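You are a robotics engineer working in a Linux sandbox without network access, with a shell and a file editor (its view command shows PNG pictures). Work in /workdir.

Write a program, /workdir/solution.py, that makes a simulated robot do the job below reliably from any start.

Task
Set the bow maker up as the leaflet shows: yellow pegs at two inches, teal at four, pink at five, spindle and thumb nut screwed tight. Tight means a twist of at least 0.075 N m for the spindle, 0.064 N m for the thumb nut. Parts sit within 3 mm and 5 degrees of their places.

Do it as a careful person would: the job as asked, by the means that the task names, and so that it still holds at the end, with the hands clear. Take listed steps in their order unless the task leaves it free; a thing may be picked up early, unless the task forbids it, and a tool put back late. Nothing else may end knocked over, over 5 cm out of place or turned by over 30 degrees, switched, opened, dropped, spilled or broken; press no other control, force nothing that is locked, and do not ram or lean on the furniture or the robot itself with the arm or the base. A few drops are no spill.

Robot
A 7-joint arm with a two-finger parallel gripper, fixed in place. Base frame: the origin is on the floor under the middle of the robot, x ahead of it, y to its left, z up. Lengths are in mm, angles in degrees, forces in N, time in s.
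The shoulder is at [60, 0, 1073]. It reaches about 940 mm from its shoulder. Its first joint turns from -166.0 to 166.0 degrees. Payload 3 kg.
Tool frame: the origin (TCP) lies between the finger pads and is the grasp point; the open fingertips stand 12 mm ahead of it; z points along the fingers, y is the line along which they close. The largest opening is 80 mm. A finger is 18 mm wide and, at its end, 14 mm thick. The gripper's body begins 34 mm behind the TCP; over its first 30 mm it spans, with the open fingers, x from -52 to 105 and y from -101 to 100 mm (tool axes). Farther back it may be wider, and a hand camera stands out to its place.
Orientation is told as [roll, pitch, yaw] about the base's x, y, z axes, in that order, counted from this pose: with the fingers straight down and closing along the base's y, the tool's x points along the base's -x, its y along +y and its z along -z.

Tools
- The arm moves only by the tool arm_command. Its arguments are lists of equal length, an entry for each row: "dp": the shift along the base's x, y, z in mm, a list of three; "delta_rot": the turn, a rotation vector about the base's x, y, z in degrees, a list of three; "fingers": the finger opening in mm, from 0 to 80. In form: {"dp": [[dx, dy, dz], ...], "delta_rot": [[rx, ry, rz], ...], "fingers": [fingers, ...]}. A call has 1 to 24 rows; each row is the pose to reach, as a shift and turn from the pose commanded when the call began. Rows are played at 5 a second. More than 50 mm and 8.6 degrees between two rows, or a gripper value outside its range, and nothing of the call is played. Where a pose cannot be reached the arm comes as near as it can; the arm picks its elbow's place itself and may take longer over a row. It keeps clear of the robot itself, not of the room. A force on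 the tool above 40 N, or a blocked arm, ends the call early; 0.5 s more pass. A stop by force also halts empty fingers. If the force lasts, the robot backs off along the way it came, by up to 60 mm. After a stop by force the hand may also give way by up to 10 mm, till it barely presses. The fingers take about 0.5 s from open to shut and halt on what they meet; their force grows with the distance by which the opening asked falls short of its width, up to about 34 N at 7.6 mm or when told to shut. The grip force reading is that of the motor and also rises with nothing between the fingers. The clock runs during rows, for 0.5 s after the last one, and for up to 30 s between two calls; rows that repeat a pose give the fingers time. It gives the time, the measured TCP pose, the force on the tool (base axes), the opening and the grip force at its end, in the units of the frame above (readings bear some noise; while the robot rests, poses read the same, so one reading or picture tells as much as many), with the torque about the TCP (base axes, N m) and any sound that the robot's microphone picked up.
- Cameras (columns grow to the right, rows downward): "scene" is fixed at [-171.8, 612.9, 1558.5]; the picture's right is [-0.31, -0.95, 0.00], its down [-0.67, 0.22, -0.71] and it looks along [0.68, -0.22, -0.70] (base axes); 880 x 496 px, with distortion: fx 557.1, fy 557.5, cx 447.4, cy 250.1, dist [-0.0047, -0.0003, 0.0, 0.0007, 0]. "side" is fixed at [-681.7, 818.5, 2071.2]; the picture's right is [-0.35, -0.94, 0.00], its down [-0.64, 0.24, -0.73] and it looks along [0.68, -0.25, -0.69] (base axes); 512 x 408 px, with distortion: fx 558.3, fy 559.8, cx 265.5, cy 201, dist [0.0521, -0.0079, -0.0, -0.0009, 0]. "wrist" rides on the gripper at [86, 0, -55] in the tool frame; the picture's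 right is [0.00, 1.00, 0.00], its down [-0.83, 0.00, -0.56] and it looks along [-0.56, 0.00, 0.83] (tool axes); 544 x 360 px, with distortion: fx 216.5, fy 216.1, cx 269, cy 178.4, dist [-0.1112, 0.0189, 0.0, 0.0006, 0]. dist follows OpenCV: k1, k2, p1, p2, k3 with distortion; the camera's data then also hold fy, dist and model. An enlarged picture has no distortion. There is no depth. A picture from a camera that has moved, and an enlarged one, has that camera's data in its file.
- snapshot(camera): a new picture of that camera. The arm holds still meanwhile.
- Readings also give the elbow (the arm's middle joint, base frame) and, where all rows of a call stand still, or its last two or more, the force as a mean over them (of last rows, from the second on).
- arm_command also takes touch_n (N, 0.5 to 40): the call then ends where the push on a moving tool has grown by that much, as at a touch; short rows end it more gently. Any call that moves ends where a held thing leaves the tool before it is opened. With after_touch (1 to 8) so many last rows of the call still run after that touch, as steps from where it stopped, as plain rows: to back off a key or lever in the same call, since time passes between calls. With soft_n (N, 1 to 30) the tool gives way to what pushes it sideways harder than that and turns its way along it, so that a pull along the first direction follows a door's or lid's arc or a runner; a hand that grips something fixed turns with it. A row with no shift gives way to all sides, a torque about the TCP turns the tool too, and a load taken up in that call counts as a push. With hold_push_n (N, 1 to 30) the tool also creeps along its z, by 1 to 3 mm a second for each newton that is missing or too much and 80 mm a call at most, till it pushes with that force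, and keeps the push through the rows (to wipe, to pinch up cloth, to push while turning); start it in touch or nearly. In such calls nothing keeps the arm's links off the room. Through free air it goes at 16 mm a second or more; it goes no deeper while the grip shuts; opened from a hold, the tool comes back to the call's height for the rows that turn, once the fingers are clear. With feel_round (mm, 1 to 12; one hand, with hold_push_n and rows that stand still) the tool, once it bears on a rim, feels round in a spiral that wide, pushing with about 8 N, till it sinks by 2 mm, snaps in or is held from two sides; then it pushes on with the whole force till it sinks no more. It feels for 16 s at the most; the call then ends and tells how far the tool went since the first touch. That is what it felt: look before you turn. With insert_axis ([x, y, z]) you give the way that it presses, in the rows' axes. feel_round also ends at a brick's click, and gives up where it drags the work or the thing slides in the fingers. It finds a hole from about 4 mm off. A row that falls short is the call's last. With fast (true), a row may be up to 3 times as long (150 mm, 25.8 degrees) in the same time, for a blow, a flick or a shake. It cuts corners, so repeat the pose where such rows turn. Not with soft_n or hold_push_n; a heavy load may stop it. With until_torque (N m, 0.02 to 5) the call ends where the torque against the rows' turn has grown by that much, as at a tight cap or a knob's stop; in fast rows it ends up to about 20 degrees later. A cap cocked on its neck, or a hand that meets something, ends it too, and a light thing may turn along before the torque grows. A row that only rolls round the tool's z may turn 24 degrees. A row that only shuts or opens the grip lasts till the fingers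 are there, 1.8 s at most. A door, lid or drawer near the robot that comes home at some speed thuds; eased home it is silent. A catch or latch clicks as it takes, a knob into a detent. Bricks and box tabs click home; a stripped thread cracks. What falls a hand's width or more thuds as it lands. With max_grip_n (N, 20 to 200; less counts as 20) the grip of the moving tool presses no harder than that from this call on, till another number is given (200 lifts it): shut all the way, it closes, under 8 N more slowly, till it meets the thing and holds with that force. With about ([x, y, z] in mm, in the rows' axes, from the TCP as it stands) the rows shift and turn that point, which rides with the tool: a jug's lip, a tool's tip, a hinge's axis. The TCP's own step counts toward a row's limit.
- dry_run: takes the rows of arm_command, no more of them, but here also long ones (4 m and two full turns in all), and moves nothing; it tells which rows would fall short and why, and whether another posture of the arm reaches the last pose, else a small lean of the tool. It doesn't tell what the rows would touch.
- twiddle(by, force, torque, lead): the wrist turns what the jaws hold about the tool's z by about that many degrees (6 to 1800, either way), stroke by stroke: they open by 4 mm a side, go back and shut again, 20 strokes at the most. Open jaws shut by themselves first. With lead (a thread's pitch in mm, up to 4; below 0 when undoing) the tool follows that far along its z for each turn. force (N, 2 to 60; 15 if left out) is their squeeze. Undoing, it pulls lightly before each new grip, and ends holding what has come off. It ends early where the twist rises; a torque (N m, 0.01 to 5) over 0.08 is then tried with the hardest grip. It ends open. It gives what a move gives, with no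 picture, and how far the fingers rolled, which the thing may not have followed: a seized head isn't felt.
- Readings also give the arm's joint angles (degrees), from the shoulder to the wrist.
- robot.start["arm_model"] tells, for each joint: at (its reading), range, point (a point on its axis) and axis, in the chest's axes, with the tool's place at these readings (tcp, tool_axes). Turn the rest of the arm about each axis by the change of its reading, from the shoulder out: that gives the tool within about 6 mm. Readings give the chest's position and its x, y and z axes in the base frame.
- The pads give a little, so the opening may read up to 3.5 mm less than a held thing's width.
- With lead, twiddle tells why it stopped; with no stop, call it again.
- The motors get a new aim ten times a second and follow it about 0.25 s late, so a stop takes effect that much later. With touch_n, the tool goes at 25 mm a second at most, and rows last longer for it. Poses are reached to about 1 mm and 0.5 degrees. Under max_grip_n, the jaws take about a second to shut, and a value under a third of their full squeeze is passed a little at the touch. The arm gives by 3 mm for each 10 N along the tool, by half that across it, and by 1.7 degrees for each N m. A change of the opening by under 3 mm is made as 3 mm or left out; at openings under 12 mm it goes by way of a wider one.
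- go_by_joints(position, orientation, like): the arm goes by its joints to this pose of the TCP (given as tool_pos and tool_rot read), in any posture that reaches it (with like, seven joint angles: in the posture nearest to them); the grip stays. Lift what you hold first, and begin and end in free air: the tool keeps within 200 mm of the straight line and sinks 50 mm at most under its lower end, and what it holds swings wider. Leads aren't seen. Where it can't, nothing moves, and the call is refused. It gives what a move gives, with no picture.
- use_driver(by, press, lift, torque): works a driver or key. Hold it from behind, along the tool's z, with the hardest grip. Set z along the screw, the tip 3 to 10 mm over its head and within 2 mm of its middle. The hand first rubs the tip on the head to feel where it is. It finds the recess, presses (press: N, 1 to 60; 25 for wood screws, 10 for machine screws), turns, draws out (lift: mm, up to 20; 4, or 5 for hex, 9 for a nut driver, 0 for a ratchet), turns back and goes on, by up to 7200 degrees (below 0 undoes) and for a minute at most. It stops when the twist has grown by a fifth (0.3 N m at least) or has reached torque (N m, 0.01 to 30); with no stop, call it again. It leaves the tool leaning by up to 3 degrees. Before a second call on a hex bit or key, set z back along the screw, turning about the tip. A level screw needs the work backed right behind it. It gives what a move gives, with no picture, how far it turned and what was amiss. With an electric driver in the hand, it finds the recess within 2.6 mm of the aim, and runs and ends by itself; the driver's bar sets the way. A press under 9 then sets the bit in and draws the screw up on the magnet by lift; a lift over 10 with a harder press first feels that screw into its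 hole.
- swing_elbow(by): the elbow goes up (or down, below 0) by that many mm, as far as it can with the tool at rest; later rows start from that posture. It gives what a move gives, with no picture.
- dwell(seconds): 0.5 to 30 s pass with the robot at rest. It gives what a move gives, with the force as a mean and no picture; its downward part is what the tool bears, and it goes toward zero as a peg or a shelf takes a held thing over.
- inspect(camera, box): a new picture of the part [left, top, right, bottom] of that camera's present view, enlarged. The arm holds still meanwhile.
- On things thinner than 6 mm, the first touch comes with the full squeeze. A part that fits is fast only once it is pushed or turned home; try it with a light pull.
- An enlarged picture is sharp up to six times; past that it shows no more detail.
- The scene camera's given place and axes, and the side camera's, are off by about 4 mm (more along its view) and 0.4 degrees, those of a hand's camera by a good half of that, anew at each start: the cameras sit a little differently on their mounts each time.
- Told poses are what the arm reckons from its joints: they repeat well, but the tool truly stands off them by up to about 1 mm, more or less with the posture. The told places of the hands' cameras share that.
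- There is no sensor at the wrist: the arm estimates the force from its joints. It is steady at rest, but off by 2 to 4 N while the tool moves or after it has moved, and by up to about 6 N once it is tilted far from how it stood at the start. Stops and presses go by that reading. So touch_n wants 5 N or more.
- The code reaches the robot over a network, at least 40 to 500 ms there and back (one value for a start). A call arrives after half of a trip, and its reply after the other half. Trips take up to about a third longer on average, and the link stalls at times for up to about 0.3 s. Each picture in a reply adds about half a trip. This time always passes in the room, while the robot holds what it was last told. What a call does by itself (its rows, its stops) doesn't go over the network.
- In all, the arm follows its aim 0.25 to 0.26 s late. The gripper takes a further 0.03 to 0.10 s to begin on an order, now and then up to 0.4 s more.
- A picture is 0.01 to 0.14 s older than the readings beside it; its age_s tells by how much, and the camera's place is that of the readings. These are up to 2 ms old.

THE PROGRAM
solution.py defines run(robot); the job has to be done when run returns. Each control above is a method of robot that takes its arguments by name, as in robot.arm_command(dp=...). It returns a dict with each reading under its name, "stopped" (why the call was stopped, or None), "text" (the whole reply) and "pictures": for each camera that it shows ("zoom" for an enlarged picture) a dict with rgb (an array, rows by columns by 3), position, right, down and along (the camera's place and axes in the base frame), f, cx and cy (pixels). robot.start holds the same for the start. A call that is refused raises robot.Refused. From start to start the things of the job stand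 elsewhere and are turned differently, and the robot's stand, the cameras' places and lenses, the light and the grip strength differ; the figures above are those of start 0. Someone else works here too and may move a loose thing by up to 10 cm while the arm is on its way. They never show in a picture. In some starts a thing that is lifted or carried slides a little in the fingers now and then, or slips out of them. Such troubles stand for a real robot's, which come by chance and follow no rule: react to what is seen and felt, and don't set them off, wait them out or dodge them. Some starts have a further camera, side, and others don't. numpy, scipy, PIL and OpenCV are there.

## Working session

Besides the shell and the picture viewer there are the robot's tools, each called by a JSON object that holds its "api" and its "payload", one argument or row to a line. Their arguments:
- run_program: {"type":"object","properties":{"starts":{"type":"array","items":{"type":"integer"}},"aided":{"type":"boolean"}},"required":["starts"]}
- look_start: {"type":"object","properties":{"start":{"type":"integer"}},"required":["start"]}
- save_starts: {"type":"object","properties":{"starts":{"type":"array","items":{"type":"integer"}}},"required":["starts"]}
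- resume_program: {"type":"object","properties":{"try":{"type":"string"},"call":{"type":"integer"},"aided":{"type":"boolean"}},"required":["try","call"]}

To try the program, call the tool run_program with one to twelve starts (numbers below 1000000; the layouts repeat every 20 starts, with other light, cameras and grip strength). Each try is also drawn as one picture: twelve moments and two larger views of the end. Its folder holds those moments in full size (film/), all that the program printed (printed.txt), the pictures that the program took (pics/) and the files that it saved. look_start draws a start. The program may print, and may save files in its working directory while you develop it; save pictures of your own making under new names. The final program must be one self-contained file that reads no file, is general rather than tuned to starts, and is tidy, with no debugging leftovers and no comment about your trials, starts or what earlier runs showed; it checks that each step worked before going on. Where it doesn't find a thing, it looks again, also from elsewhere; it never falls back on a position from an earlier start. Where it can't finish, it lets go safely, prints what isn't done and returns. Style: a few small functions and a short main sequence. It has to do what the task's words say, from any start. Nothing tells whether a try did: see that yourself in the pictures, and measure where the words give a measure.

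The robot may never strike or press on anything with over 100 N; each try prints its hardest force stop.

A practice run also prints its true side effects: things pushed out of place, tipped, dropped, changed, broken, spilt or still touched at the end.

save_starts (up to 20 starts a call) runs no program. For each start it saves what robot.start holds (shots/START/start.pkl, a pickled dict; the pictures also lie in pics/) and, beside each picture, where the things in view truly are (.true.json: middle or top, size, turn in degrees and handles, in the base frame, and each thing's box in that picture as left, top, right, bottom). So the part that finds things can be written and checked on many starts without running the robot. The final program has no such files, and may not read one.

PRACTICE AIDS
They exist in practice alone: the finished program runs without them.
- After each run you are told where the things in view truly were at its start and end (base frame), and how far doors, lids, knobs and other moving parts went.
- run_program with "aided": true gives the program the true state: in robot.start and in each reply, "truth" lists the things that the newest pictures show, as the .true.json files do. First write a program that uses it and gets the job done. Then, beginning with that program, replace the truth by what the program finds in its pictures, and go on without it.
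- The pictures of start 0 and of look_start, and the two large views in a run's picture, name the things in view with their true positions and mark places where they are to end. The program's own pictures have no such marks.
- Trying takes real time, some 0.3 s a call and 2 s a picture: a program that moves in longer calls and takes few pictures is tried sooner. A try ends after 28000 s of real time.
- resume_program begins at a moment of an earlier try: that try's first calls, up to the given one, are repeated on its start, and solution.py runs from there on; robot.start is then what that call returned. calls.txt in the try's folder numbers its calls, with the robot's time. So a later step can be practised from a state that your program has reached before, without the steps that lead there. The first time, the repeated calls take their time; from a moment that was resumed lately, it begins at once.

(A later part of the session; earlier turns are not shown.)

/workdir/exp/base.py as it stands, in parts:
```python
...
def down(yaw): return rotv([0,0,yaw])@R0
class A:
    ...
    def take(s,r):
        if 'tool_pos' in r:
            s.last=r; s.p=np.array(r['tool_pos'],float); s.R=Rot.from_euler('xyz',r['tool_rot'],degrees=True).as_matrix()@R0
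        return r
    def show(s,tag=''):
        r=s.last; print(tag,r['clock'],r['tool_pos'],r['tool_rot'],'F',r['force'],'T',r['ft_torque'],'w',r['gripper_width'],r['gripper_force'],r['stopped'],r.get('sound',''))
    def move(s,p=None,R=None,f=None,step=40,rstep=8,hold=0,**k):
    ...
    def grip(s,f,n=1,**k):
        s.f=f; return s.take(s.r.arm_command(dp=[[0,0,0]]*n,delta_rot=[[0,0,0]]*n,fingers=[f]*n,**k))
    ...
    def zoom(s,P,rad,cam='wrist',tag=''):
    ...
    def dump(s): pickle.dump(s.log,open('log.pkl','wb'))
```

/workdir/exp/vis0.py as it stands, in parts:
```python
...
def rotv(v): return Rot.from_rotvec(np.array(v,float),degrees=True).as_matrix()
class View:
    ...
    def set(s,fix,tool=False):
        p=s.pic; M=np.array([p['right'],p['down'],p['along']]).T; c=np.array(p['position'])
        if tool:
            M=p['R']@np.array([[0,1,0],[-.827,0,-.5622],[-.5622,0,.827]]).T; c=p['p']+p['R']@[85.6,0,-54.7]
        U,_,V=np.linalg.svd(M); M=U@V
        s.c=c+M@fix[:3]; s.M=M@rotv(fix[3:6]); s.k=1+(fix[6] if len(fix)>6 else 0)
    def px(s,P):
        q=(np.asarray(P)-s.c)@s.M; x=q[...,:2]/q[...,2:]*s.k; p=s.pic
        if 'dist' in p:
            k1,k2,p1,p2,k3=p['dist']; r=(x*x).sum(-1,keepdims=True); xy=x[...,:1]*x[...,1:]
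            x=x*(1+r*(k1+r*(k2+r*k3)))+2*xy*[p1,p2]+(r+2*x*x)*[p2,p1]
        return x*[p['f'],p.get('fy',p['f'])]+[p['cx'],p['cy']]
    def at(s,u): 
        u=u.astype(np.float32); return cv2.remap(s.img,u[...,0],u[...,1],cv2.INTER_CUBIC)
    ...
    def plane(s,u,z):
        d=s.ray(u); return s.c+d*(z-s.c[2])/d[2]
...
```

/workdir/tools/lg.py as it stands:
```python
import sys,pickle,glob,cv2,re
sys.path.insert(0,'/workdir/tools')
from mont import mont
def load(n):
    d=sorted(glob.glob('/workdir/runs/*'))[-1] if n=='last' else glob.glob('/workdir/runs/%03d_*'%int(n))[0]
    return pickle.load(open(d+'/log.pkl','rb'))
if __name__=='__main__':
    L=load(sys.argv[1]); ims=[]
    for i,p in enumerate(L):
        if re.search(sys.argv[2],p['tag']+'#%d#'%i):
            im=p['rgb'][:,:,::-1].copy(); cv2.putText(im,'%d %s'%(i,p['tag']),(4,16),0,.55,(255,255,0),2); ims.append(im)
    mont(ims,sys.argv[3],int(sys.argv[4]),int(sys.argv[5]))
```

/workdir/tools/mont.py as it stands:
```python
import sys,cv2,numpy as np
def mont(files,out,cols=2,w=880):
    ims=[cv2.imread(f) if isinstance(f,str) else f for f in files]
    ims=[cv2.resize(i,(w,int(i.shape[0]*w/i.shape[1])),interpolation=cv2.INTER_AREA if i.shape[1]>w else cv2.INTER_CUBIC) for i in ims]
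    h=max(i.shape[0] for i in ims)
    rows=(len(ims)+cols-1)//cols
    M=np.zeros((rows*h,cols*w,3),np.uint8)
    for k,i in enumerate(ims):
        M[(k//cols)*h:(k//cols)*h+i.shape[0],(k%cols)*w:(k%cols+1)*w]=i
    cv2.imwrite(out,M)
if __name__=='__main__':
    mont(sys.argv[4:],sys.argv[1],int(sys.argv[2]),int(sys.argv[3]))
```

View /workdir/v/a.png

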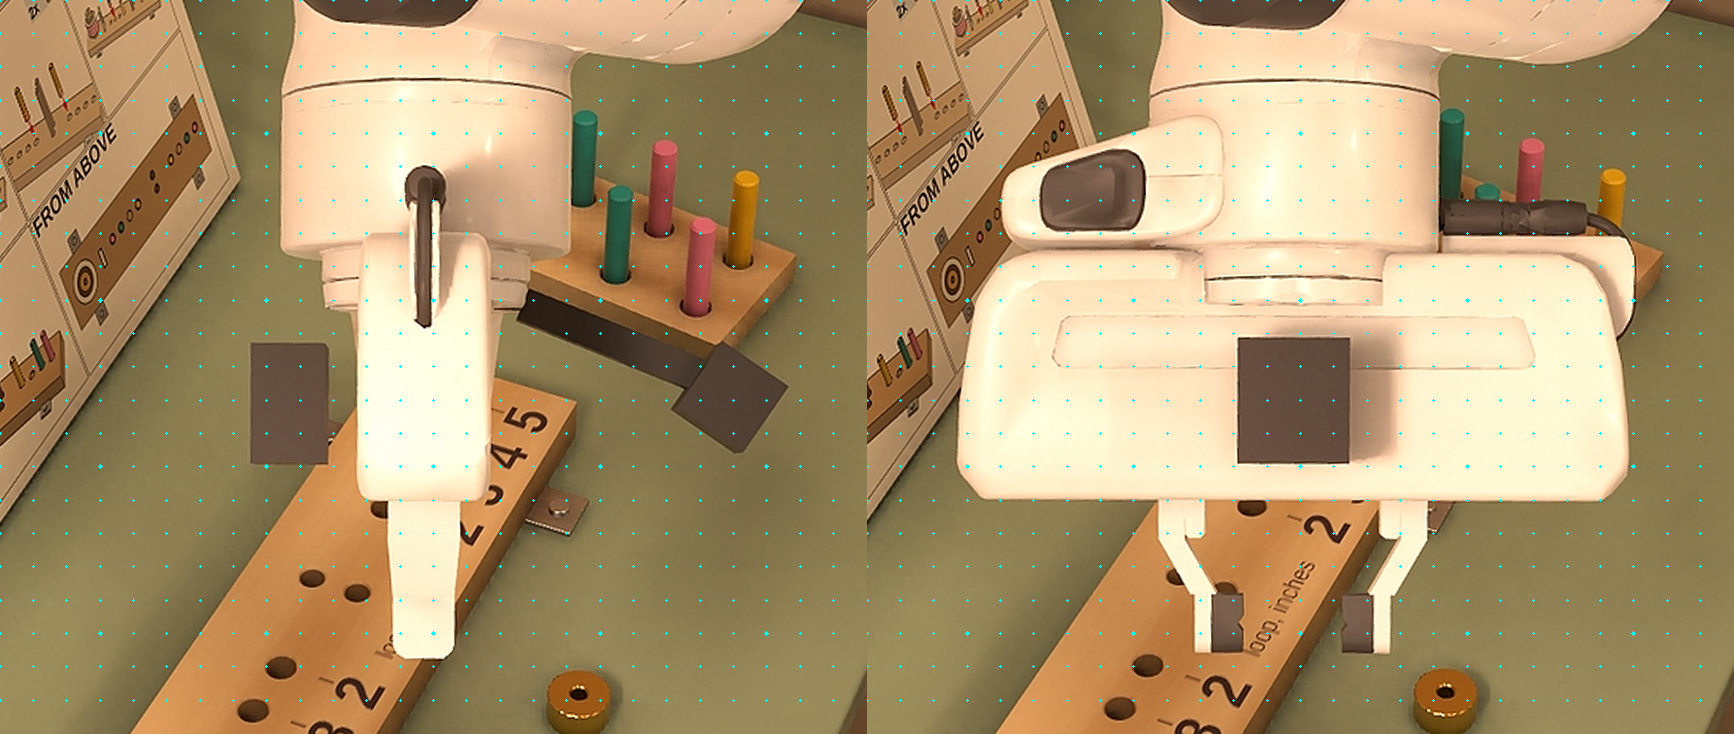

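View /workdir/v/b.png

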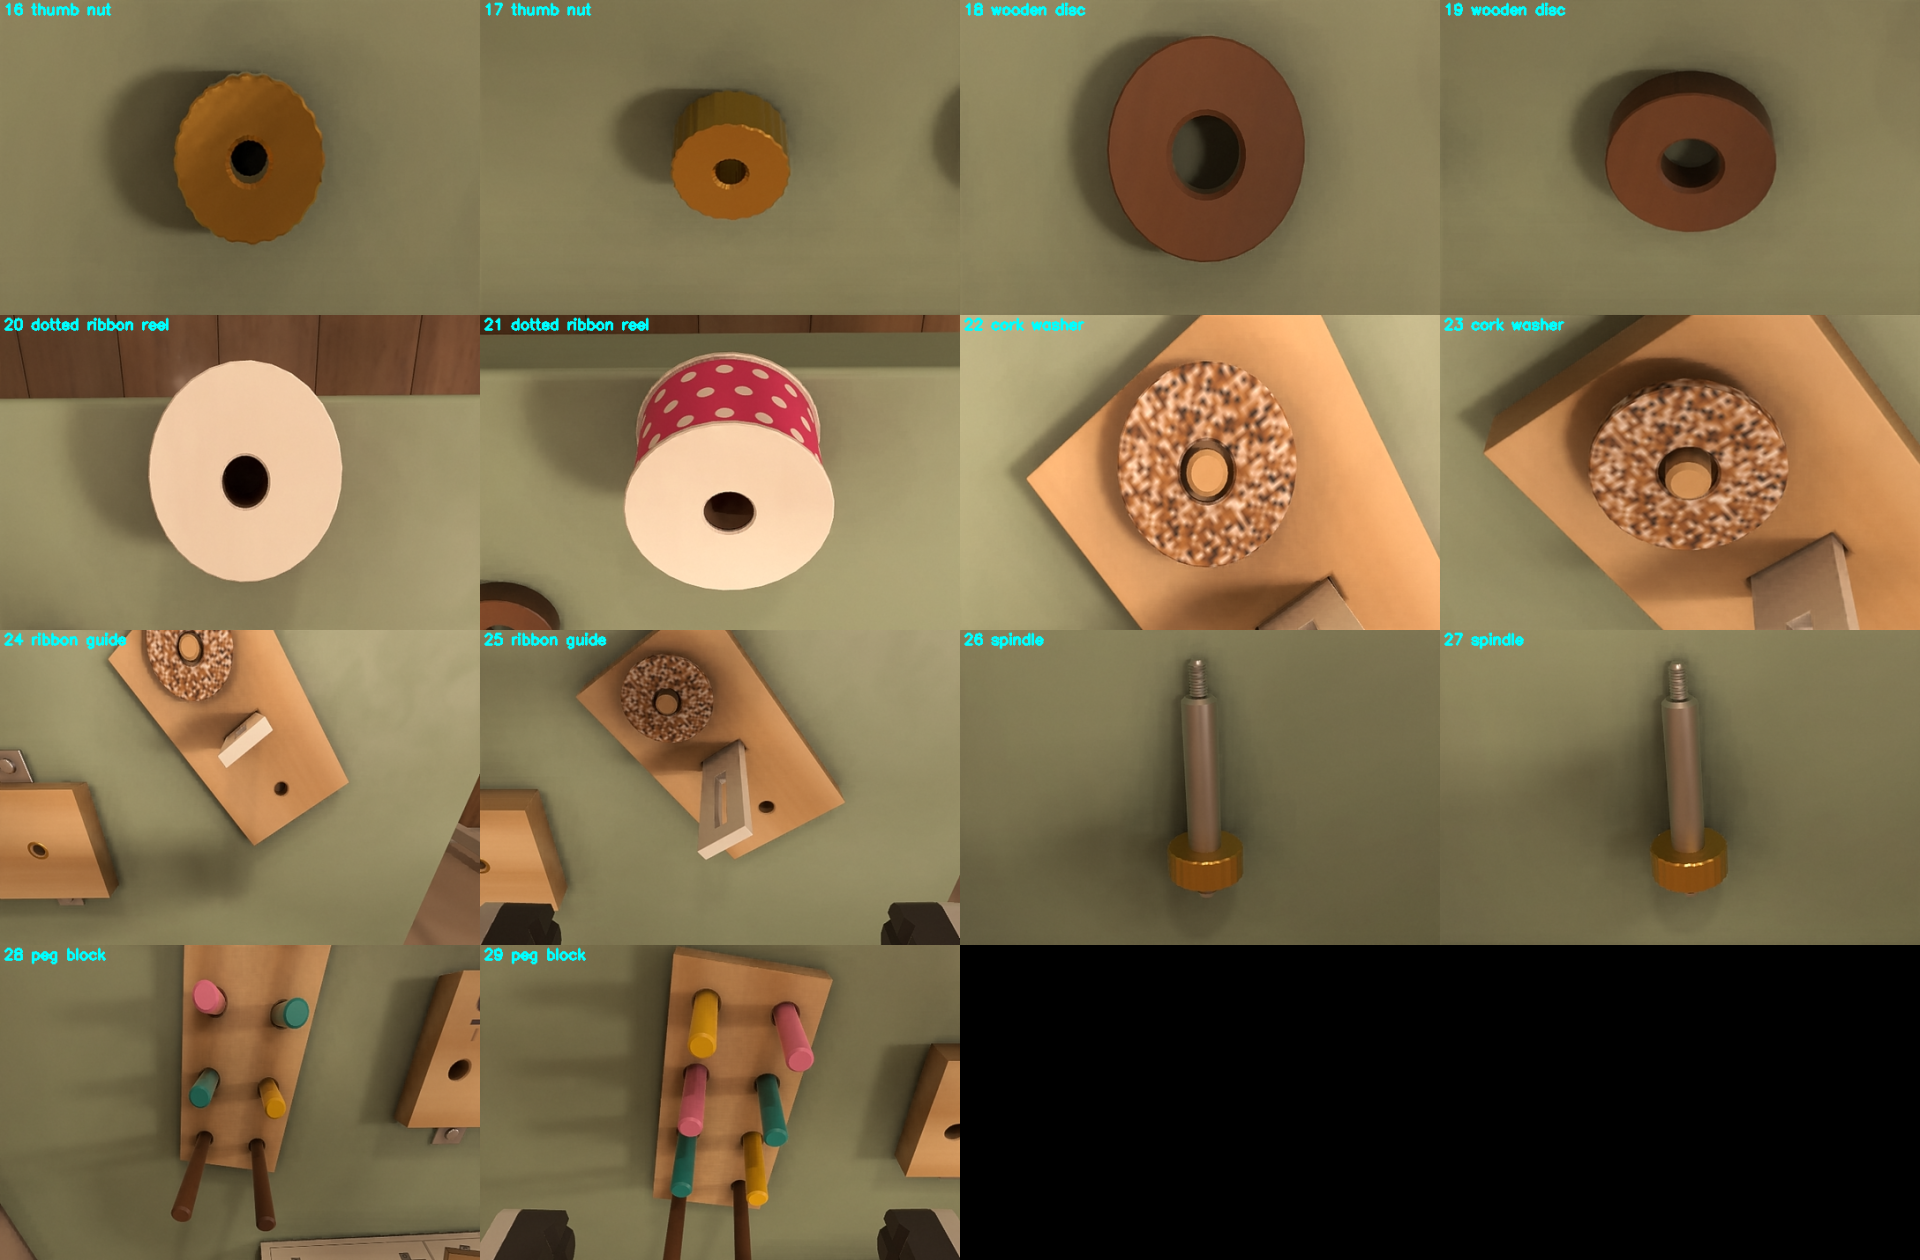

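```bash
cd /workdir
cat > exp/ba.py <<'E'
import sys; sys.path[:0]=['tools','exp']
from lg import *
from vis0 import *
np.set_printoptions(precision=2,suppress=True,linewidth=160)
L=[p for n in (3,4) for p in load(n) if p['tag'] in('cal','cal2','board')]; V=[View(p) for p in L]
U=np.array([-5,-4,-3,-2,2,3,4,5])*25.4
marks=np.array([[u,-35.3,0] for u in U]+[[u,-20.3,0] for u in U]); half=[(10,10.6)]*8+[(3,4.3)]*8
def W(b,m): return b[:3]+m@rotv([0,0,b[3]]).T
def meas(v,b):
    out=[]
    for k,(m,h) in enumerate(zip(marks,half)):
        m=m.copy()
        for it in range(3):
            xs,ys=np.meshgrid(np.arange(-h[0],h[0]+.01,.2),np.arange(-h[1],h[1]+.01,.2)); G=m+np.stack([xs,ys,0*xs],-1); u=v.px(W(b,G))
            if u.min()<0 or u[...,0].max()>543 or u[...,1].max()>357: break
            g=v.at(u)[...,0]; hi=np.percentile(g,75); lo=np.percentile(g,1); w=np.clip(((hi-g)/(hi-lo)-.25)/.5,0,1)
            c=(G*w[...,None]).sum((0,1))/w.sum()
            if k>=8: m=c
        else: out.append((k,v.px(W(b,c))))
    return out
for tool in (False,True):
  for usef in (0,1):
    x=np.r_[549,379,762,-45,np.zeros(7),np.zeros(16)]
    for it in range(3):
        for v in V: v.set(x[4:11],tool)
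        O=[meas(v,x[:4]) for v in V]
        def res(x,per=False):
            m=marks.copy(); m[:8,:2]+=x[11:].reshape(8,2); r=[]
            for v,o in zip(V,O):
                if not o: continue
                v.set(x[4:11],tool); P=W(x[:4],m[[k for k,_ in o]]); r.append((v.px(P)-[u for _,u in o])*((P-v.c)@v.M[:,2])[:,None]/v.pic['f'])
            return r if per else np.r_[np.concatenate(r).ravel(),x[10]*(1 if usef else 1e5)]
        x=least_squares(res,x,loss='soft_l1',f_scale=.3,x_scale='jac').x
    print('tool',tool,x[:10],'f',round(x[10],4),'rms',np.sqrt((res(x)**2).mean()))
    if usef:
        print(np.array([r.mean(0) for r in res(x,True)]).T); print(np.array([r.std(0) for r in res(x,True)]).T)
print(x[11:].reshape(8,2).T)
E
python3 exp/ba.py
```

```text
tool False [549.69 379.1  762.65 -44.98   0.23   0.38   1.9   -0.19  -0.23   0.15] f -0.0 rms 0.17448640086392136
tool False [549.69 379.1  762.65 -44.98   0.22   0.38   1.93  -0.19  -0.23   0.15] f -0.0001 rms 0.17447358357468845
[[ 0.17  0.07 -0.   -0.05  0.02  0.1   0.08  0.08  0.04 -0.11  0.09  0.17 -0.19 -0.18  0.16 -0.01  0.06 -0.13 -0.11  0.09 -0.12  0.03 -0.09 -0.03  0.07]
 [-0.25 -0.18 -0.09 -0.05 -0.18 -0.06 -0.03 -0.1  -0.05  0.34  0.06  0.06 -0.3   0.14 -0.01  0.24 -0.3   0.18  0.14 -0.13  0.03  0.09  0.03  0.01 -0.08]]
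[[0.   0.06 0.05 0.03 0.04 0.12 0.11 0.12 0.08 0.07 0.13 0.18 0.13 0.14 0.09 0.05 0.12 0.16 0.12 0.18 0.06 0.11 0.13 0.09 0.13]
 [0.   0.06 0.07 0.05 0.04 0.2  0.09 0.07 0.13 0.11 0.11 0.05 0.09 0.1  0.13 0.08 0.12 0.03 0.04 0.21 0.18 0.06 0.12 0.1  0.07]]
tool True [549.47 378.04 762.5  -44.98  -0.42   0.01   1.84  -0.24  -0.09   0.2 ] f -0.0 rms 0.17190222115600035
tool True [549.47 378.03 762.51 -44.98  -0.43   0.01   1.98  -0.24  -0.08   0.2 ] f -0.0008 rms 0.17188419008636877
[[ 0.09 -0.13 -0.15  0.17 -0.05  0.18  0.18  0.08  0.21  0.09 -0.12  0.22 -0.17 -0.28  0.12 -0.04 -0.02 -0.02 -0.09 -0.1   0.1   0.1  -0.15  0.01 -0.16]
 [-0.   -0.1  -0.31  0.02 -0.16  0.02 -0.18 -0.01 -0.04  0.09  0.02  0.06  0.   -0.    0.23  0.28 -0.07 -0.07  0.05 -0.14  0.17  0.12 -0.12 -0.02  0.11]]
[[0.   0.05 0.04 0.09 0.07 0.13 0.11 0.13 0.08 0.08 0.11 0.14 0.13 0.12 0.11 0.12 0.14 0.11 0.13 0.15 0.06 0.11 0.16 0.11 0.15]
 [0.   0.07 0.07 0.04 0.06 0.12 0.07 0.09 0.15 0.1  0.08 0.05 0.1  0.07 0.08 0.08 0.1  0.08 0.04 0.2  0.17 0.04 0.13 0.15 0.07]]
[[-0.2   0.67  0.65  0.08 -0.12  0.57  0.62 -0.28]
 [ 0.4  -0.04  0.12 -0.23 -0.16  0.25  0.13  0.59]]
```

```bash
cd /workdir
cat > exp/fb.py <<'E'
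import sys,json,time; sys.path[:0]=['tools','exp']
from lg import *
from vis0 import *
np.set_printoptions(precision=0,suppress=True,linewidth=200)
def find(v):
    S=3.
    xs,ys=np.meshgrid(np.arange(-900,1100,S),np.arange(-1000,1000,S)); G=np.stack([xs,ys,762+0*xs],-1)
    u=v.px(G); ok=((G-v.c)@v.M[:,2]>100)
    im=np.log(np.clip(v.at(np.where(ok[...,None],u,-9)),0,255)+8)
    red=im[...,0]-im[...,1]; dark=cv2.morphologyEx(im[...,0],cv2.MORPH_BLACKHAT,np.ones((7,7)))
    n=80; a,b=np.meshgrid(np.arange(-n,n+1)*S,np.arange(-n,n+1)*S); best=(-1,)
    holes=[(k*25.4,y) for k in(-5,-4,-3,-2,2,3,4,5) for y in(0,-35)]+[(0,10.5),(0,-10.5),(-157,5),(-157,-5),(-208,-6)]
    dark=np.minimum(dark,.6)
    for yaw in range(0,360,3):
        c,s=np.cos(np.radians(yaw)),np.sin(np.radians(yaw)); U=a*c+b*s-50; Vv=-a*s+b*c
        ins=(abs(U+50)<200)&(abs(Vv+6)<45); h=np.min([np.hypot(U-x,Vv-y) for x,y in holes],0)<6.5
        k=(h/h.sum()-ins/ins.sum()*1.5).astype(np.float32)
        sc=cv2.filter2D(dark,-1,k); _,m,_,(i,j)=cv2.minMaxLoc(sc)
        best=max(best,(m,xs[j,i],ys[j,i],yaw))
    return best
B={}
for s in range(20):
    d=pickle.load(open(f'shots/{s}/start.pkl','rb')); t=time.time()
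    b=find(View(d['pictures']['scene'])); b2=find(View(d['pictures']['side'])); B[s]=b
    T={t['name']:t for c in('scene','side','wrist') for t in json.load(open(f'shots/{s}/pics/000_{c}.true.json'))['things']}
    R=rotv([0,0,b[3]])[:2,:2]; o=np.array(b[1:3])
    print(s,'%.2f'%b[0],np.array(b[1:]),'%.2f'%b2[0],np.array(b2[1:])-b[1:],'rob',(np.array([60,0])-o)@R,*['%s %s %d'%(n[:3]+n[-1],(np.array(T[n]['centre'][:2])-o)@R,(T[n]['yaw']-b[3]+180)%360-180) for n in('leaflet','peg block','spindle block','spindle') if n in T])
    if s in(4,6): print(T['leaflet'],T['spindle block'])
print(time.time()-t)
pickle.dump(B,open('exp/boards.pkl','wb'))
E
python3 exp/fb.py
```

```text
0 0.31 [525. 410. 315.] 0.27 [-3.  6.  0.] rob [ -39. -619.] pegk [311. -18.] -9 spie [-346.  164.] -142
1 0.27 [504. 476. 315.] 0.13 [9. 6. 0.] rob [  23. -651.] spik [-323.   33.] -37 spie [-235.  101.] -147
2 0.30 [552. 449. 315.] 0.25 [6. 3. 0.] rob [ -30. -665.] spie [-225.    8.] 24
3 0.30 [519. 482. 315.] 0.30 [-9.  0.  0.] rob [  16. -665.] spie [-200.   46.] -20
4 0.29 [453. 407. 315.] 0.25 [ 0. 18.  0.] rob [  10. -566.] leat [  6. 198.] -1 spik [-286.   -3.] 3 spie [-409.   11.] -86
{'name': 'leaflet', 'centre': [597.0, 543.0, 888.0], 'size': [420.0, 115.0, 296.0], 'yaw': -46.0, 'tilt': 0, 'foot_top_z': [740.0, 1036.0], 'box': [252, 198, 508, 354]} {'name': 'spindle block', 'centre': [249.0, 607.0, 756.0], 'size': [80.0, 140.0, 32.0], 'yaw': -42.0, 'tilt': 0, 'foot_top_z': [740.0, 772.0], 'box': [360, 62, 454, 167]}
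5 0.30 [540. 455. 315.] 0.27 [15. -3.  0.] rob [ -18. -661.] spik [-276. -108.] 20 spie [-194.   66.] 12
6 0.29 [519. 341. 315.] 0.31 [-6.  3.  0.] rob [ -83. -566.] leat [-30. 216.] -4 spik [-319.   62.] 2 spie [-66.  77.] -177
{'name': 'leaflet', 'centre': [650.0, 515.0, 888.0], 'size': [420.0, 115.0, 296.0], 'yaw': -49.0, 'tilt': 0, 'foot_top_z': [740.0, 1036.0], 'box': [278, 160, 550, 349]} {'name': 'spindle block', 'centre': [337.0, 610.0, 756.0], 'size': [80.0, 140.0, 32.0], 'yaw': -43.0, 'tilt': 0, 'foot_top_z': [740.0, 772.0], 'box': [426, 21, 516, 138]}
7 0.31 [483. 449. 315.] 0.26 [-15.   6.   0.] rob [  18. -617.] leat [ -6. 224.] 0 pegk [322. -44.] 3 spie [-29. 111.] 137
8 0.31 [450. 335. 315.] 0.22 [-9. 12.  0.] rob [ -39. -513.] leat [-11. 223.] 0 pegk [288. -66.] 12 spie [-39. 120.] -14
9 0.31 [480. 383. 315.] 0.29 [-3. -6.  0.] rob [ -26. -568.] spik [-325.  -18.] -2 spie [-288.  141.] -99
10 0.28 [438. 413. 315.] 0.26 [12.  0.  0.] rob [  25. -559.] leat [-82. 215.] 0 pegk [297. -55.] 18 spie [-216.   17.] 26
11 0.31 [513. 341. 315.] 0.29 [0. 0. 0.] rob [ -79. -561.] spik [-263.  -81.] 23 spie [-151.  111.] 62
12 0.30 [582. 344. 315.] 0.24 [6. 3. 0.] rob [-126. -612.] leat [-23. 192.] 1 spik [-318.   25.] 11 spie [-168.   81.] -110
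13 0.30 [543. 389. 315.] 0.29 [  6. -12.   0.] rob [ -66. -617.] spie [-141.   95.] 17
14 0.30 [555. -67. 270.] 0.29 [  3. -12.   0.] rob [ -67. -495.] leat [-122.  207.] 5 spik [-303.   10.] -21 spie [-75.  89.] -124
15 0.31 [618. 383. 315.] 0.30 [ 0. -3.  0.] rob [-124. -665.] spie [-76.  83.] -124
16 0.26 [459. 407. 315.] 0.17 [0. 0. 0.] rob [   6. -570.] leat [-55. 202.] 1 pegk [294.  64.] -8 spie [-252.   17.] 165
17 0.31 [552. 299. 315.] 0.28 [ 3. 12.  0.] rob [-136. -559.] leat [-28. 218.] -1 spik [-327.  -69.] -11 spie [-228.   52.] -67
18 0.27 [444. 407. 315.] 0.19 [-9. 15.  0.] rob [  16. -559.] leat [ -4. 227.] 0 pegk [267. 105.] -4 spie [-307.  190.] 151
19 0.32 [510. 410. 315.] 0.28 [6. 6. 0.] rob [ -28. -608.] spik [-305.  -89.] -26 spie [-214.  109.] 98
3.971102714538574
```

```bash
cd /workdir; python3 - <<'E'
import sys; sys.path[:0]=['tools','exp']
from lg import *
from vis0 import *
L=load(4); fix=np.array([-0.42,0.01,1.84,-0.24,-0.09,0.2])
V=[View(p) for p in L]
for v in V:
    if v.pic['cam']=='wrist': v.set(fix,True)
k=544/480
tip=V[26].plane(((1198-960)*k,(660-630)*k),743.3); col=V[26].plane(((1205-960)*k,(862-630)*k),754.7); print(tip,col,np.degrees(np.arctan2(*(tip-col)[1::-1])))
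a=tip-col; a/=np.linalg.norm(a); print(a)
import json
p=json.load(open('runs/002_start0/pics/010_zoom.json')); p['rgb']=cv2.imread('runs/002_start0/pics/010_zoom.png')[:,:,::-1]; ims=[]
for v in (V[26],View(p)):
    e=np.cross(a,col-v.c); e/=np.linalg.norm(e)
    xs,ys=np.meshgrid(np.arange(-30,90,.1),np.arange(-22,22,.1)); G=col+xs[...,None]*a+ys[...,None]*e
    im=np.clip(v.at(v.px(G)),0,255).astype(np.uint8)[:,:,::-1].copy(); ims.append(im)
mont(ims,'v/a.png',1,1200)
for i,(x,y),z in((16,(249,160),754.5),(18,(1206-960,153),750.5),(20,(246,481-315),780.5),(22,(1207-960,472-315),772.5),(24,(246,741-630),826.5)): print(L[i]['tag'],V[i].plane((x*k,y*k),z).round(1))
# leaflet from start pictures
d=pickle.load(open('shots/0/start.pkl','rb'))
p=json.load(open('runs/002_start0/pics/001_zoom.json')); p['rgb']=np.zeros((2,2,3)); v=View(p)
R=rotv([0,0,-42]); c=np.array([733,505,740])
for u,z in(((412,477),740),((588,244),740),((286,222),1035),((521,10),1035),((317,444),741),((606,124),740),((240,496),740)): print(((v.plane(u,z)-c)@R).round(0), ((v.plane(u,z)-[549.5,378,762])@rotv([0,0,-45])).round())
v=View(d['pictures']['scene'])
for u in((128,435),(437,114),(615,162),(455,495)): print(((v.plane(u,740)-[549.5,378,762])@rotv([0,0,-45])).round())
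E
```

```text
[366.70439216 738.5706548  743.3       ] [416.49619021 792.97794175 754.7       ] -132.4637465837887
[-0.66720009 -0.72904672 -0.15275771]
thumb nut [462.9 302.6 754.5]
wooden disc [410.1 353.7 750.5]
dotted ribbon reel [297.5 354.  780.5]
cork washer [222.7 532.6 772.5]
ribbon guide [228.9 578.  826.5]
[-195.  -50.    0.] [-153.  160.  -22.]
[223. -49.   0.] [265. 182. -22.]
[-199.   20.  295.] [-160.  230.  273.]
[221.  22. 295.] [259. 253. 273.]
[-197.   63.    1.] [-160.  272.  -21.]
[491.  48.   0.] [528. 293. -22.]
[-284.   93.    0.] [-249.  297.  -22.]
[-528.  290.  -22.]
[532. 294. -22.]
[ 530. -205.  -22.]
[-381. -208.  -22.]
```

View /workdir/v/a.png

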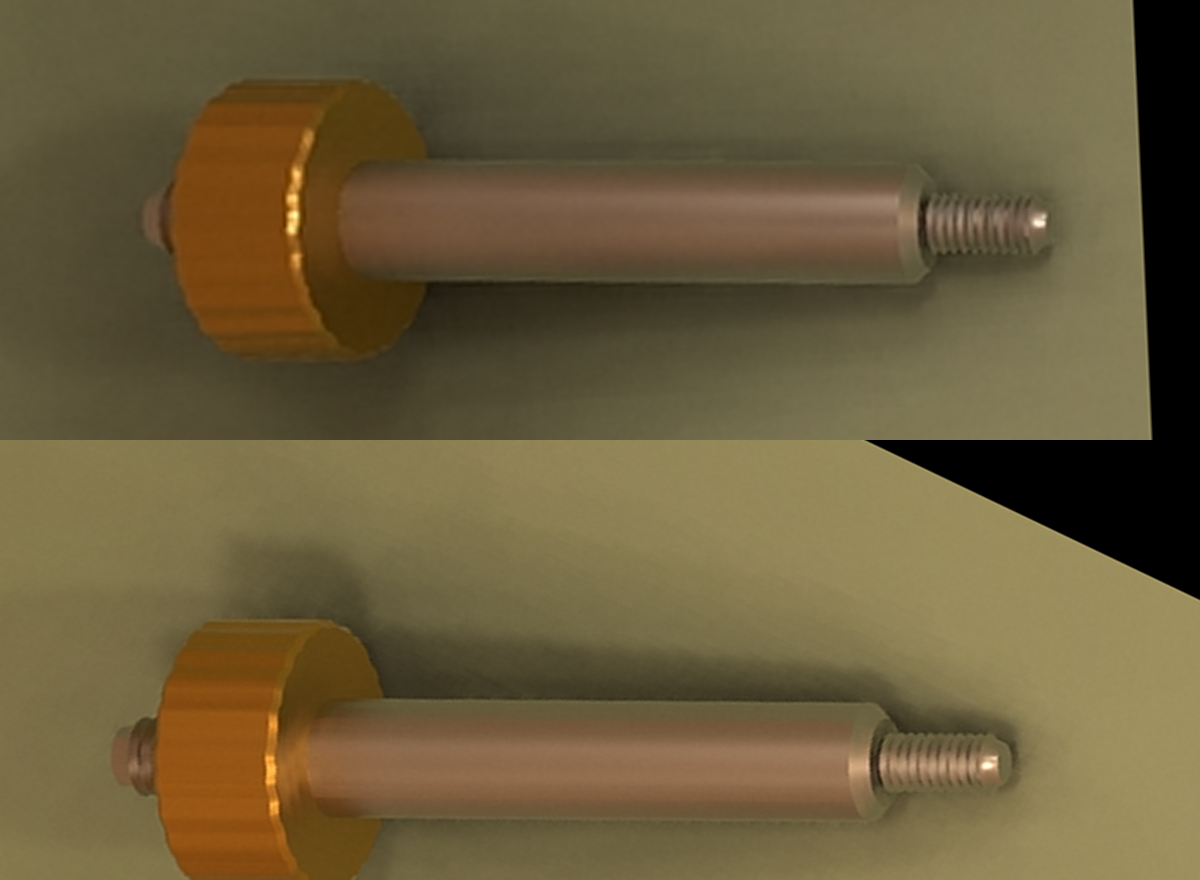

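```bash
cd /workdir
cat > exp/m0.py <<'E'
Z=np.array([0,0,1.]); BR=rotv([0,0,-44.98]); BO=np.array([549.5,378,762.5])
def B(u,v,z=0): return BO+BR@[u,v,z]
def side(a,P,rad=50,tag='side'): a.zoom(P,rad,'scene',tag)
def tr(a,n): 
    for t in a.log[-1]['truth'] or []:
        if t['name']==n: print('   truth',t['centre'],t['yaw'],t['tilt'],t['foot_top_z'])
def brief(r): print('   >>',[l for l in r['text'].split('\n') if l.split(':')[0] not in('clock','tool_pos','tool_rot','force','ft_torque','gripper_width','gripper_force','elbow','chest position','chest axes')])
E
cat > exp/e3.py <<'E'
def run(robot):
    a=A(robot)
    try:
        col=np.array([416.8,793.3,754.7]); ax=np.array([-0.6672,-0.729,-0.1528])
        a.move([420,450,950],down(100),f=26); a.move([350,550,900],down(227.5))
        R=down(227.5)@rotv([0,48,0]); print(R[:,2])
        g=col+38*ax; g[2]=757; g=g-[*(R[:2,2]*3),0]
        a.move(g+60*Z,R); a.show('pre'); brief(a.last); a.zoom(g,50,tag='pre')
        a.move(g+15*Z,R); a.move(g,R,touch_n=8); a.show('at'); a.grip(0); a.show('shut'); brief(a.last); a.zoom(g-20*ax,35,tag='held')
        side(a,g)
        Rp=np.array([np.cross(a.R[:,1],ax),a.R[:,1],ax]).T; U,_,V=np.linalg.svd(Rp); Rp=U@V
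        Gp=a.R.T@(col-14*ax-a.p); Gp[1]=0; GR=Rp.T@a.R
        a.move(a.p+120*Z); a.show('up'); a.move([400,600,900])
        h=B(-127,0)
        R=down(200)@rotv([0,-50.8,0]); print((R@GR.T)[:,2])
        a.move(h+60*Z-R@Gp,R); a.show('over'); brief(a.last)
        a.move(h+6*Z-R@Gp,R); a.zoom(h+15*Z,35,tag='over'); side(a,h+30*Z); tr(a,'spindle')
        a.move(h-10*Z-R@Gp,R,touch_n=6,step=2); a.show('in'); brief(a.last); side(a,h+30*Z); tr(a,'spindle')
        a.grip(34); a.move(a.p-50*R[:,2]+40*Z); a.move(h+130*Z,down(130)); a.move(h+130*Z,down(45)); a.zoom(h+40*Z,45,tag='stand'); tr(a,'spindle')
        a.move(h+130*Z+BR@[0,80,0],down(45),hold=2); a.zoom(h+40*Z,20,tag='stand')
        a.move(B(-208,74,110),down(45),hold=2); a.zoom(B(-208,-6),20,tag='ins')
    finally: a.dump()
E
cat exp/base.py exp/m0.py exp/e3.py > solution.py
```

```text
(no output)
```

{"api": "run_program", "payload": {
  "starts": [0],
  "aided": true
}}

```text
start 0: the program ran to its end; ended at 41 s after 26 calls; force stops 0; side effects: none; picture: runs/005_start0/film.png
truly, at the start (base frame, mm): tall dowel middle [773.0, 233.0, 799.0], turned -54.0 degrees; tall dowel middle [797.0, 199.0, 799.0], turned -54.0 degrees; loop peg middle [737.0, 207.0, 775.0], turned -54.0 degrees; loop peg middle [691.0, 122.0, 775.0], turned -54.0 degrees; loop peg middle [702.0, 181.0, 775.0], turned -54.0 degrees; loop peg middle [762.0, 173.0, 775.0], turned -54.0 degrees; loop peg middle [666.0, 156.0, 775.0], turned -54.0 degrees; loop peg middle [726.0, 147.0, 775.0], turned -54.0 degrees; ribbon guide middle [231.0, 578.0, 785.0], turned 81.0 degrees; cork washer middle [224.0, 533.0, 766.0], turned -9.0 degrees; dotted ribbon reel middle [299.0, 354.0, 760.0], turned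 -161.0 degrees; wooden disc middle [411.0, 354.0, 745.0], turned -150.0 degrees; spindle middle [396.0, 771.0, 750.0], turned 173.0 degrees; thumb nut middle [463.0, 302.0, 747.0], turned -130.0 degrees; peg block middle [732.0, 177.0, 748.0], turned -54.0 degrees
truly, at the end (base frame, mm): tall dowel middle [773.0, 233.0, 799.0], turned -54.0 degrees; tall dowel middle [797.0, 199.0, 799.0], turned -54.0 degrees; loop peg middle [737.0, 207.0, 775.0], turned -54.0 degrees; loop peg middle [691.0, 122.0, 775.0], turned -54.0 degrees; loop peg middle [702.0, 181.0, 775.0], turned -54.0 degrees; loop peg middle [762.0, 173.0, 775.0], turned -54.0 degrees; loop peg middle [666.0, 156.0, 775.0], turned -54.0 degrees; loop peg middle [726.0, 147.0, 775.0], turned -54.0 degrees; ribbon guide middle [231.0, 578.0, 785.0], turned 81.0 degrees; cork washer middle [224.0, 533.0, 766.0], turned -9.0 degrees; dotted ribbon reel middle [299.0, 354.0, 760.0], turned -161.0 degrees; wooden disc middle [411.0, 354.0, 745.0], turned -150.0 degrees; spindle middle [461.0, 468.0, 797.0], turned 31.0 degrees; thumb nut middle [463.0, 302.0, 747.0], turned -130.0 degrees; spindle block middle [230.0, 576.0, 756.0], turned -9.0 degrees; leaflet middle [741.0, 517.0, 888.0], turned -45.0 degrees
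[ 0.50206137  0.54790384 -0.66913061]
pre 10.2 [390.0, 763.7, 817.7] [-0.2, 48.4, -132.9] F [1.0, 1.3, 1.5] T [-0.39, 0.17, -0.07] w 26.2 0.1 None 
   >> ['joint angles: [69.9, 62.1, -9.7, 70.1, -72.9, 7.7, -88.6]', "joints allow a turn about the tool's z of: [310.0, -120.0]"]
at 13.8 [389.2, 763.9, 757.4] [0.0, 47.9, -132.8] F [2.7, 1.7, 0.2] T [-0.09, 0.14, 0.04] w 26.2 0.2 None 
shut 14.9 [389.3, 763.9, 757.4] [0.0, 47.9, -132.8] F [2.6, 1.4, 0.2] T [-0.07, 0.13, 0.04] w 11.4 33.8 None 
   >> ['mean force: [2.68, 1.4, 0.26]', 'joint angles: [70.3, 70.9, -11.2, 62.6, -73.7, 7.2, -85.5]', "joints allow a turn about the tool's z of: [300.0, -120.0]"]
up 17.2 [389.2, 764.0, 877.1] [0.0, 47.9, -132.8] F [3.1, 0.1, -1.6] T [-0.12, 0.21, 0.13] w 11.4 33.9 None 
[-4.83367282e-04 -3.24515248e-03  9.99994618e-01]
over 23.3 [467.7, 470.3, 876.5] [-0.1, -50.6, -159.8] F [0.4, -1.0, -1.7] T [0.14, -0.02, -0.01] w 11.4 34.2 None 
   >> ['joint angles: [23.5, 69.3, 40.2, 50.1, -10.7, 113.2, -143.8]', "joints allow a turn about the tool's z of: [280.0, -70.0]"]
   truth [460.0, 468.0, 813.0] 31.0 1 [768.0, 857.0]
in 27.9 [468.5, 470.6, 806.4] [0.0, -50.8, -160.0] F [0.7, -1.5, -0.1] T [0.15, 0.01, 0.1] w 11.4 34.2 None 
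   >> ['joint angles: [26.0, 76.7, 38.0, 45.2, -12.7, 110.5, -146.3]', "joints allow a turn about the tool's z of: [280.0, -70.0]"]
   truth [461.0, 468.0, 798.0] 31.0 1 [753.0, 842.0]
   truth [461.0, 468.0, 797.0] 31.0 0 [753.0, 842.0]
```

```bash
cd /workdir; python3 tools/lg.py last . v/b.png 3 500
```

```text
(no output)
```

View /workdir/v/b.png

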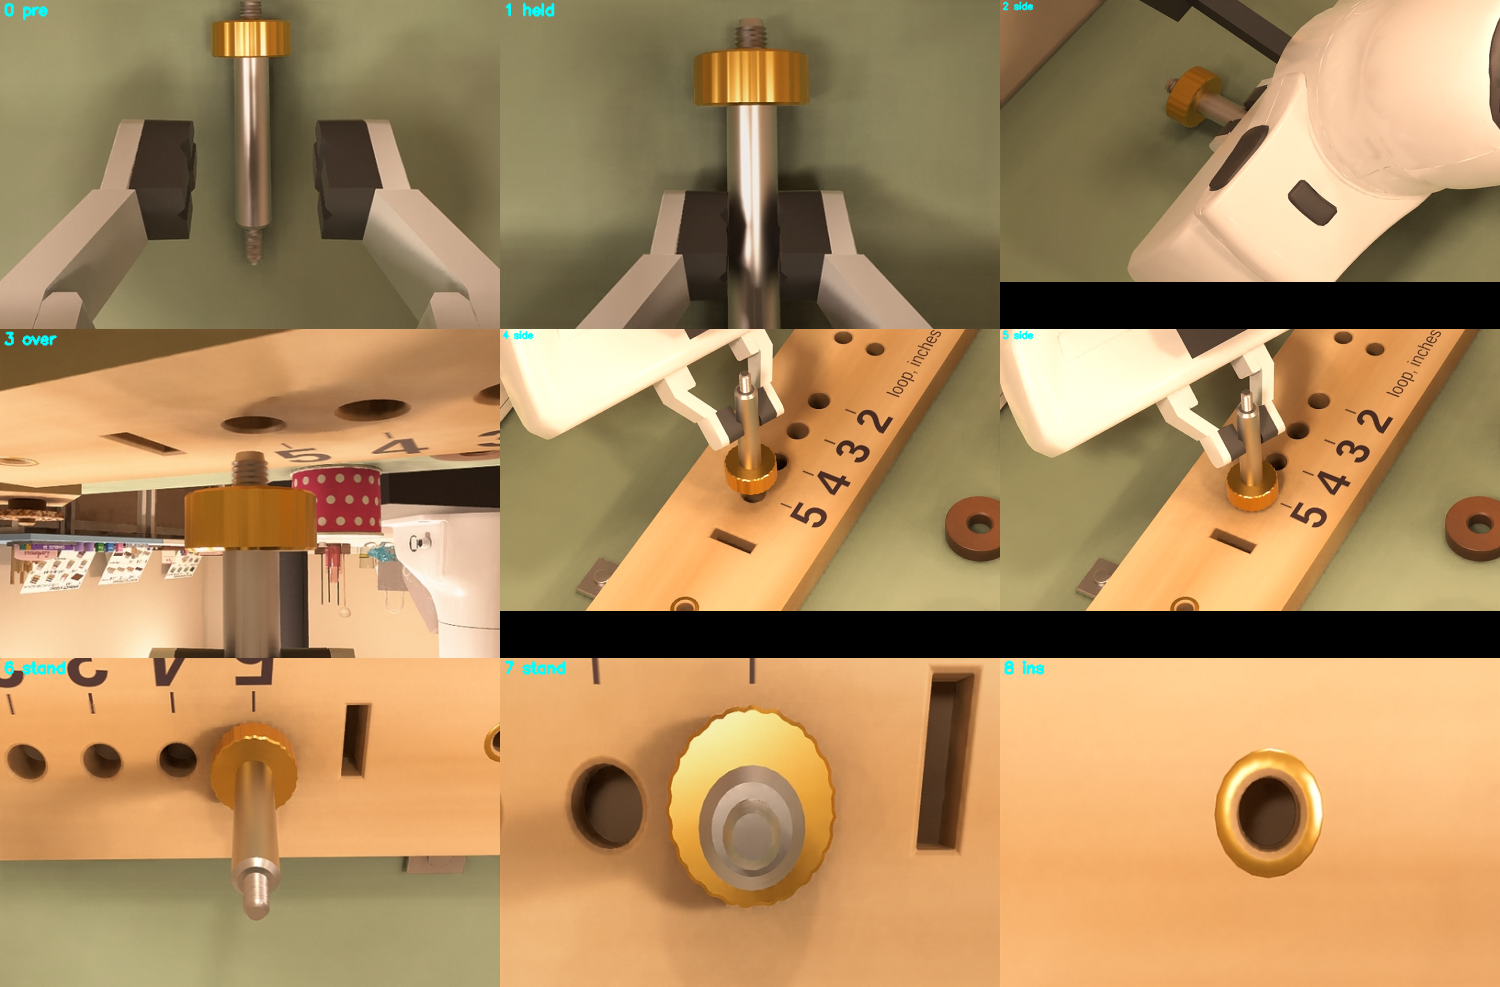

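```bash
cd /workdir; python3 - <<'E'
import sys; sys.path[:0]=['tools','exp']
from lg import *
from vis0 import *
L=load(5); fix=np.array([-0.42,0.01,1.84,-0.24,-0.09,0.2]);k=544/500
for i,(x,y),z in((7,(752-500,806-658),774),(7,(752-500,835-658),842),(8,(1268.5-1000,812.5-658),762.5)):
    v=View(L[i]); v.set(fix,True); p=v.plane((x*k,y*k),z); print(p.round(1),((p-[549.5,378,762.5])@rotv([0,0,-44.98])).round(1))
E
cat > exp/e4.py <<'E'
def run(robot):
    a=A(robot); a.r.start['pictures']={'scene':robot.snapshot(camera='scene')['pictures']['scene']}
    try:
        s=np.array([460.8,467.8,820]); h=B(-208,-6)
        a.move(s+50*Z,down(45),f=26); a.move(s); a.grip(0); a.show('shut'); off=s-a.p; off[2]=753.5-a.p[2]
        a.move(s+30*Z); a.zoom(a.p-55*Z,25,tag='held'); a.move(h+8*Z-off,hold=1); a.show('over'); a.zoom(h+10*Z,25,tag='over'); tr(a,'spindle')
        a.move(h-10*Z-off,touch_n=6,step=1.5); a.show('in'); brief(a.last); side(a,h+30*Z); tr(a,'spindle')
        for i in range(4):
            r=a.take(robot.twiddle(by=1800 if i else 360,lead=1.25,torque=0.15,force=20)); a.show('tw'); brief(r); side(a,h+30*Z); tr(a,'spindle')
    finally: a.dump()
E
cat exp/base.py exp/m0.py exp/e4.py > solution.py
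```

```text
[459.5 467.3 774. ] [-126.8   -0.5   11.5]
[460.  467.6 842. ] [-1.266e+02  1.000e-01  7.950e+01]
[396.6 522.  762.5] [-210.    -6.3    0. ]
```

{"api": "resume_program", "payload": {
  "try": "005_start0",
  "call": 26,
  "aided": true
}}

```text
start 0: the program ran to its end; ended at 79 s after 18 calls; force stops 0; side effects: none; picture: runs/006_start0/film.png
truly, at the start (base frame, mm): tall dowel middle [773.0, 233.0, 799.0], turned -54.0 degrees; tall dowel middle [797.0, 199.0, 799.0], turned -54.0 degrees; loop peg middle [737.0, 207.0, 775.0], turned -54.0 degrees; loop peg middle [691.0, 122.0, 775.0], turned -54.0 degrees; loop peg middle [702.0, 181.0, 775.0], turned -54.0 degrees; loop peg middle [762.0, 173.0, 775.0], turned -54.0 degrees; loop peg middle [666.0, 156.0, 775.0], turned -54.0 degrees; loop peg middle [726.0, 147.0, 775.0], turned -54.0 degrees; ribbon guide middle [231.0, 578.0, 785.0], turned 81.0 degrees; cork washer middle [224.0, 533.0, 766.0], turned -9.0 degrees; dotted ribbon reel middle [299.0, 354.0, 760.0], turned -161.0 degrees; wooden disc middle [411.0, 354.0, 745.0], turned -150.0 degrees; spindle middle [396.0, 771.0, 750.0], turned 173.0 degrees; thumb nut middle [463.0, 302.0, 747.0], turned -130.0 degrees; peg block middle [732.0, 177.0, 748.0], turned -54.0 degrees
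truly, at the end (base frame, mm): tall dowel middle [773.0, 233.0, 799.0], turned -54.0 degrees; tall dowel middle [797.0, 199.0, 799.0], turned -54.0 degrees; loop peg middle [737.0, 207.0, 775.0], turned -54.0 degrees; loop peg middle [691.0, 122.0, 775.0], turned -54.0 degrees; loop peg middle [702.0, 181.0, 775.0], turned -54.0 degrees; loop peg middle [762.0, 173.0, 775.0], turned -54.0 degrees; loop peg middle [666.0, 156.0, 775.0], turned -54.0 degrees; loop peg middle [726.0, 147.0, 775.0], turned -54.0 degrees; ribbon guide middle [231.0, 578.0, 785.0], turned 81.0 degrees; cork washer middle [224.0, 533.0, 766.0], turned -9.0 degrees; dotted ribbon reel middle [299.0, 354.0, 760.0], turned -161.0 degrees; wooden disc middle [411.0, 354.0, 745.0], turned -150.0 degrees; spindle middle [401.0, 479.0, 772.0], turned 33.0 degrees; thumb nut middle [463.0, 302.0, 747.0], turned -130.0 degrees; spindle block middle [230.0, 576.0, 756.0], turned -9.0 degrees; leaflet middle [741.0, 517.0, 888.0], turned -45.0 degrees
shut 45.4 [460.8, 468.0, 820.5] [0.3, 0.1, 44.7] F [-0.4, -0.9, 0.6] T [0.09, -0.08, 0.14] w 11.8 34.5 None 
over 48.3 [398.3, 521.2, 837.7] [0.3, 0.1, 44.8] F [0.2, -0.2, -1.9] T [0.07, -0.17, -0.08] w 11.8 33.8 None 
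   truth [398.0, 521.0, 815.0] 31.0 1 [770.0, 860.0]
in 51.0 [397.2, 522.7, 828.3] [0.2, 0.0, 44.8] F [-0.7, 2.1, -3.7] T [0.03, -0.13, 0.07] w 11.8 34.2 stopped in row 8: the force on the tool changed by as much as was asked; the commanded pose now lies on the row's line, as far along as the tool got 
   >> ['joint angles: [45.0, 33.3, 12.4, 110.9, -11.0, 37.0, 19.4]', "joints allow a turn about the tool's z of: [140.0, -260.0]", "stopped in row 8: the force on the tool changed by as much as was asked; the commanded pose now lies on the row's line, as far along as the tool got"]
   truth [397.0, 522.0, 805.0] 33.0 0 [761.0, 850.0]
tw 70.5 [398.2, 520.7, 828.3] [0.4, 0.2, 104.6] F [1.3, -1.4, -0.7] T [0.05, 0.12, 0.03] w 0.0 0.1 the grip shut on nothing 
   >> ['mean force: [1.4, -1.41, -0.65]', 'joint angles: [42.7, 33.5, 14.7, 110.7, -13.0, 37.8, -39.2]', 'fingers rolled: 120.0', 'strokes: 2', 'stopped: the grip shut on nothing']
   truth [401.0, 479.0, 772.0] 33.0 98 [747.0, 798.0]
tw 73.1 [398.2, 520.7, 828.3] [0.4, 0.2, 104.6] F [1.5, -1.5, -0.7] T [0.06, 0.14, 0.02] w 0.0 0.1 the jaws are shut, and hold nothing 
   >> ['mean force: [1.41, -1.43, -0.66]', 'joint angles: [42.7, 33.5, 14.7, 110.7, -13.0, 37.8, -39.2]', 'fingers rolled: 0.0', 'strokes: 0', 'stopped: the jaws are shut, and hold nothing']
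   truth [401.0, 479.0, 772.0] 33.0 98 [747.0, 798.0]
tw 75.8 [398.2, 520.7, 828.3] [0.4, 0.2, 104.6] F [1.5, -1.5, -0.6] T [0.07, 0.14, 0.02] w 0.0 0.1 the jaws are shut, and hold nothing 
   >> ['mean force: [1.43, -1.43, -0.62]', 'joint angles: [42.7, 33.5, 14.7, 110.7, -13.0, 37.8, -39.2]', 'fingers rolled: 0.0', 'strokes: 0', 'stopped: the jaws are shut, and hold nothing']
   truth [401.0, 479.0, 772.0] 33.0 98 [747.0, 798.0]
tw 78.4 [398.2, 520.7, 828.3] [0.4, 0.2, 104.6] F [1.5, -1.4, -0.7] T [0.06, 0.13, 0.02] w 0.0 0.1 the jaws are shut, and hold nothing 
   >> ['mean force: [1.45, -1.42, -0.66]', 'joint angles: [42.7, 33.5, 14.7, 110.7, -13.0, 37.8, -39.2]', 'fingers rolled: 0.0', 'strokes: 0', 'stopped: the jaws are shut, and hold nothing']
   truth [401.0, 479.0, 772.0] 33.0 98 [747.0, 798.0]
```

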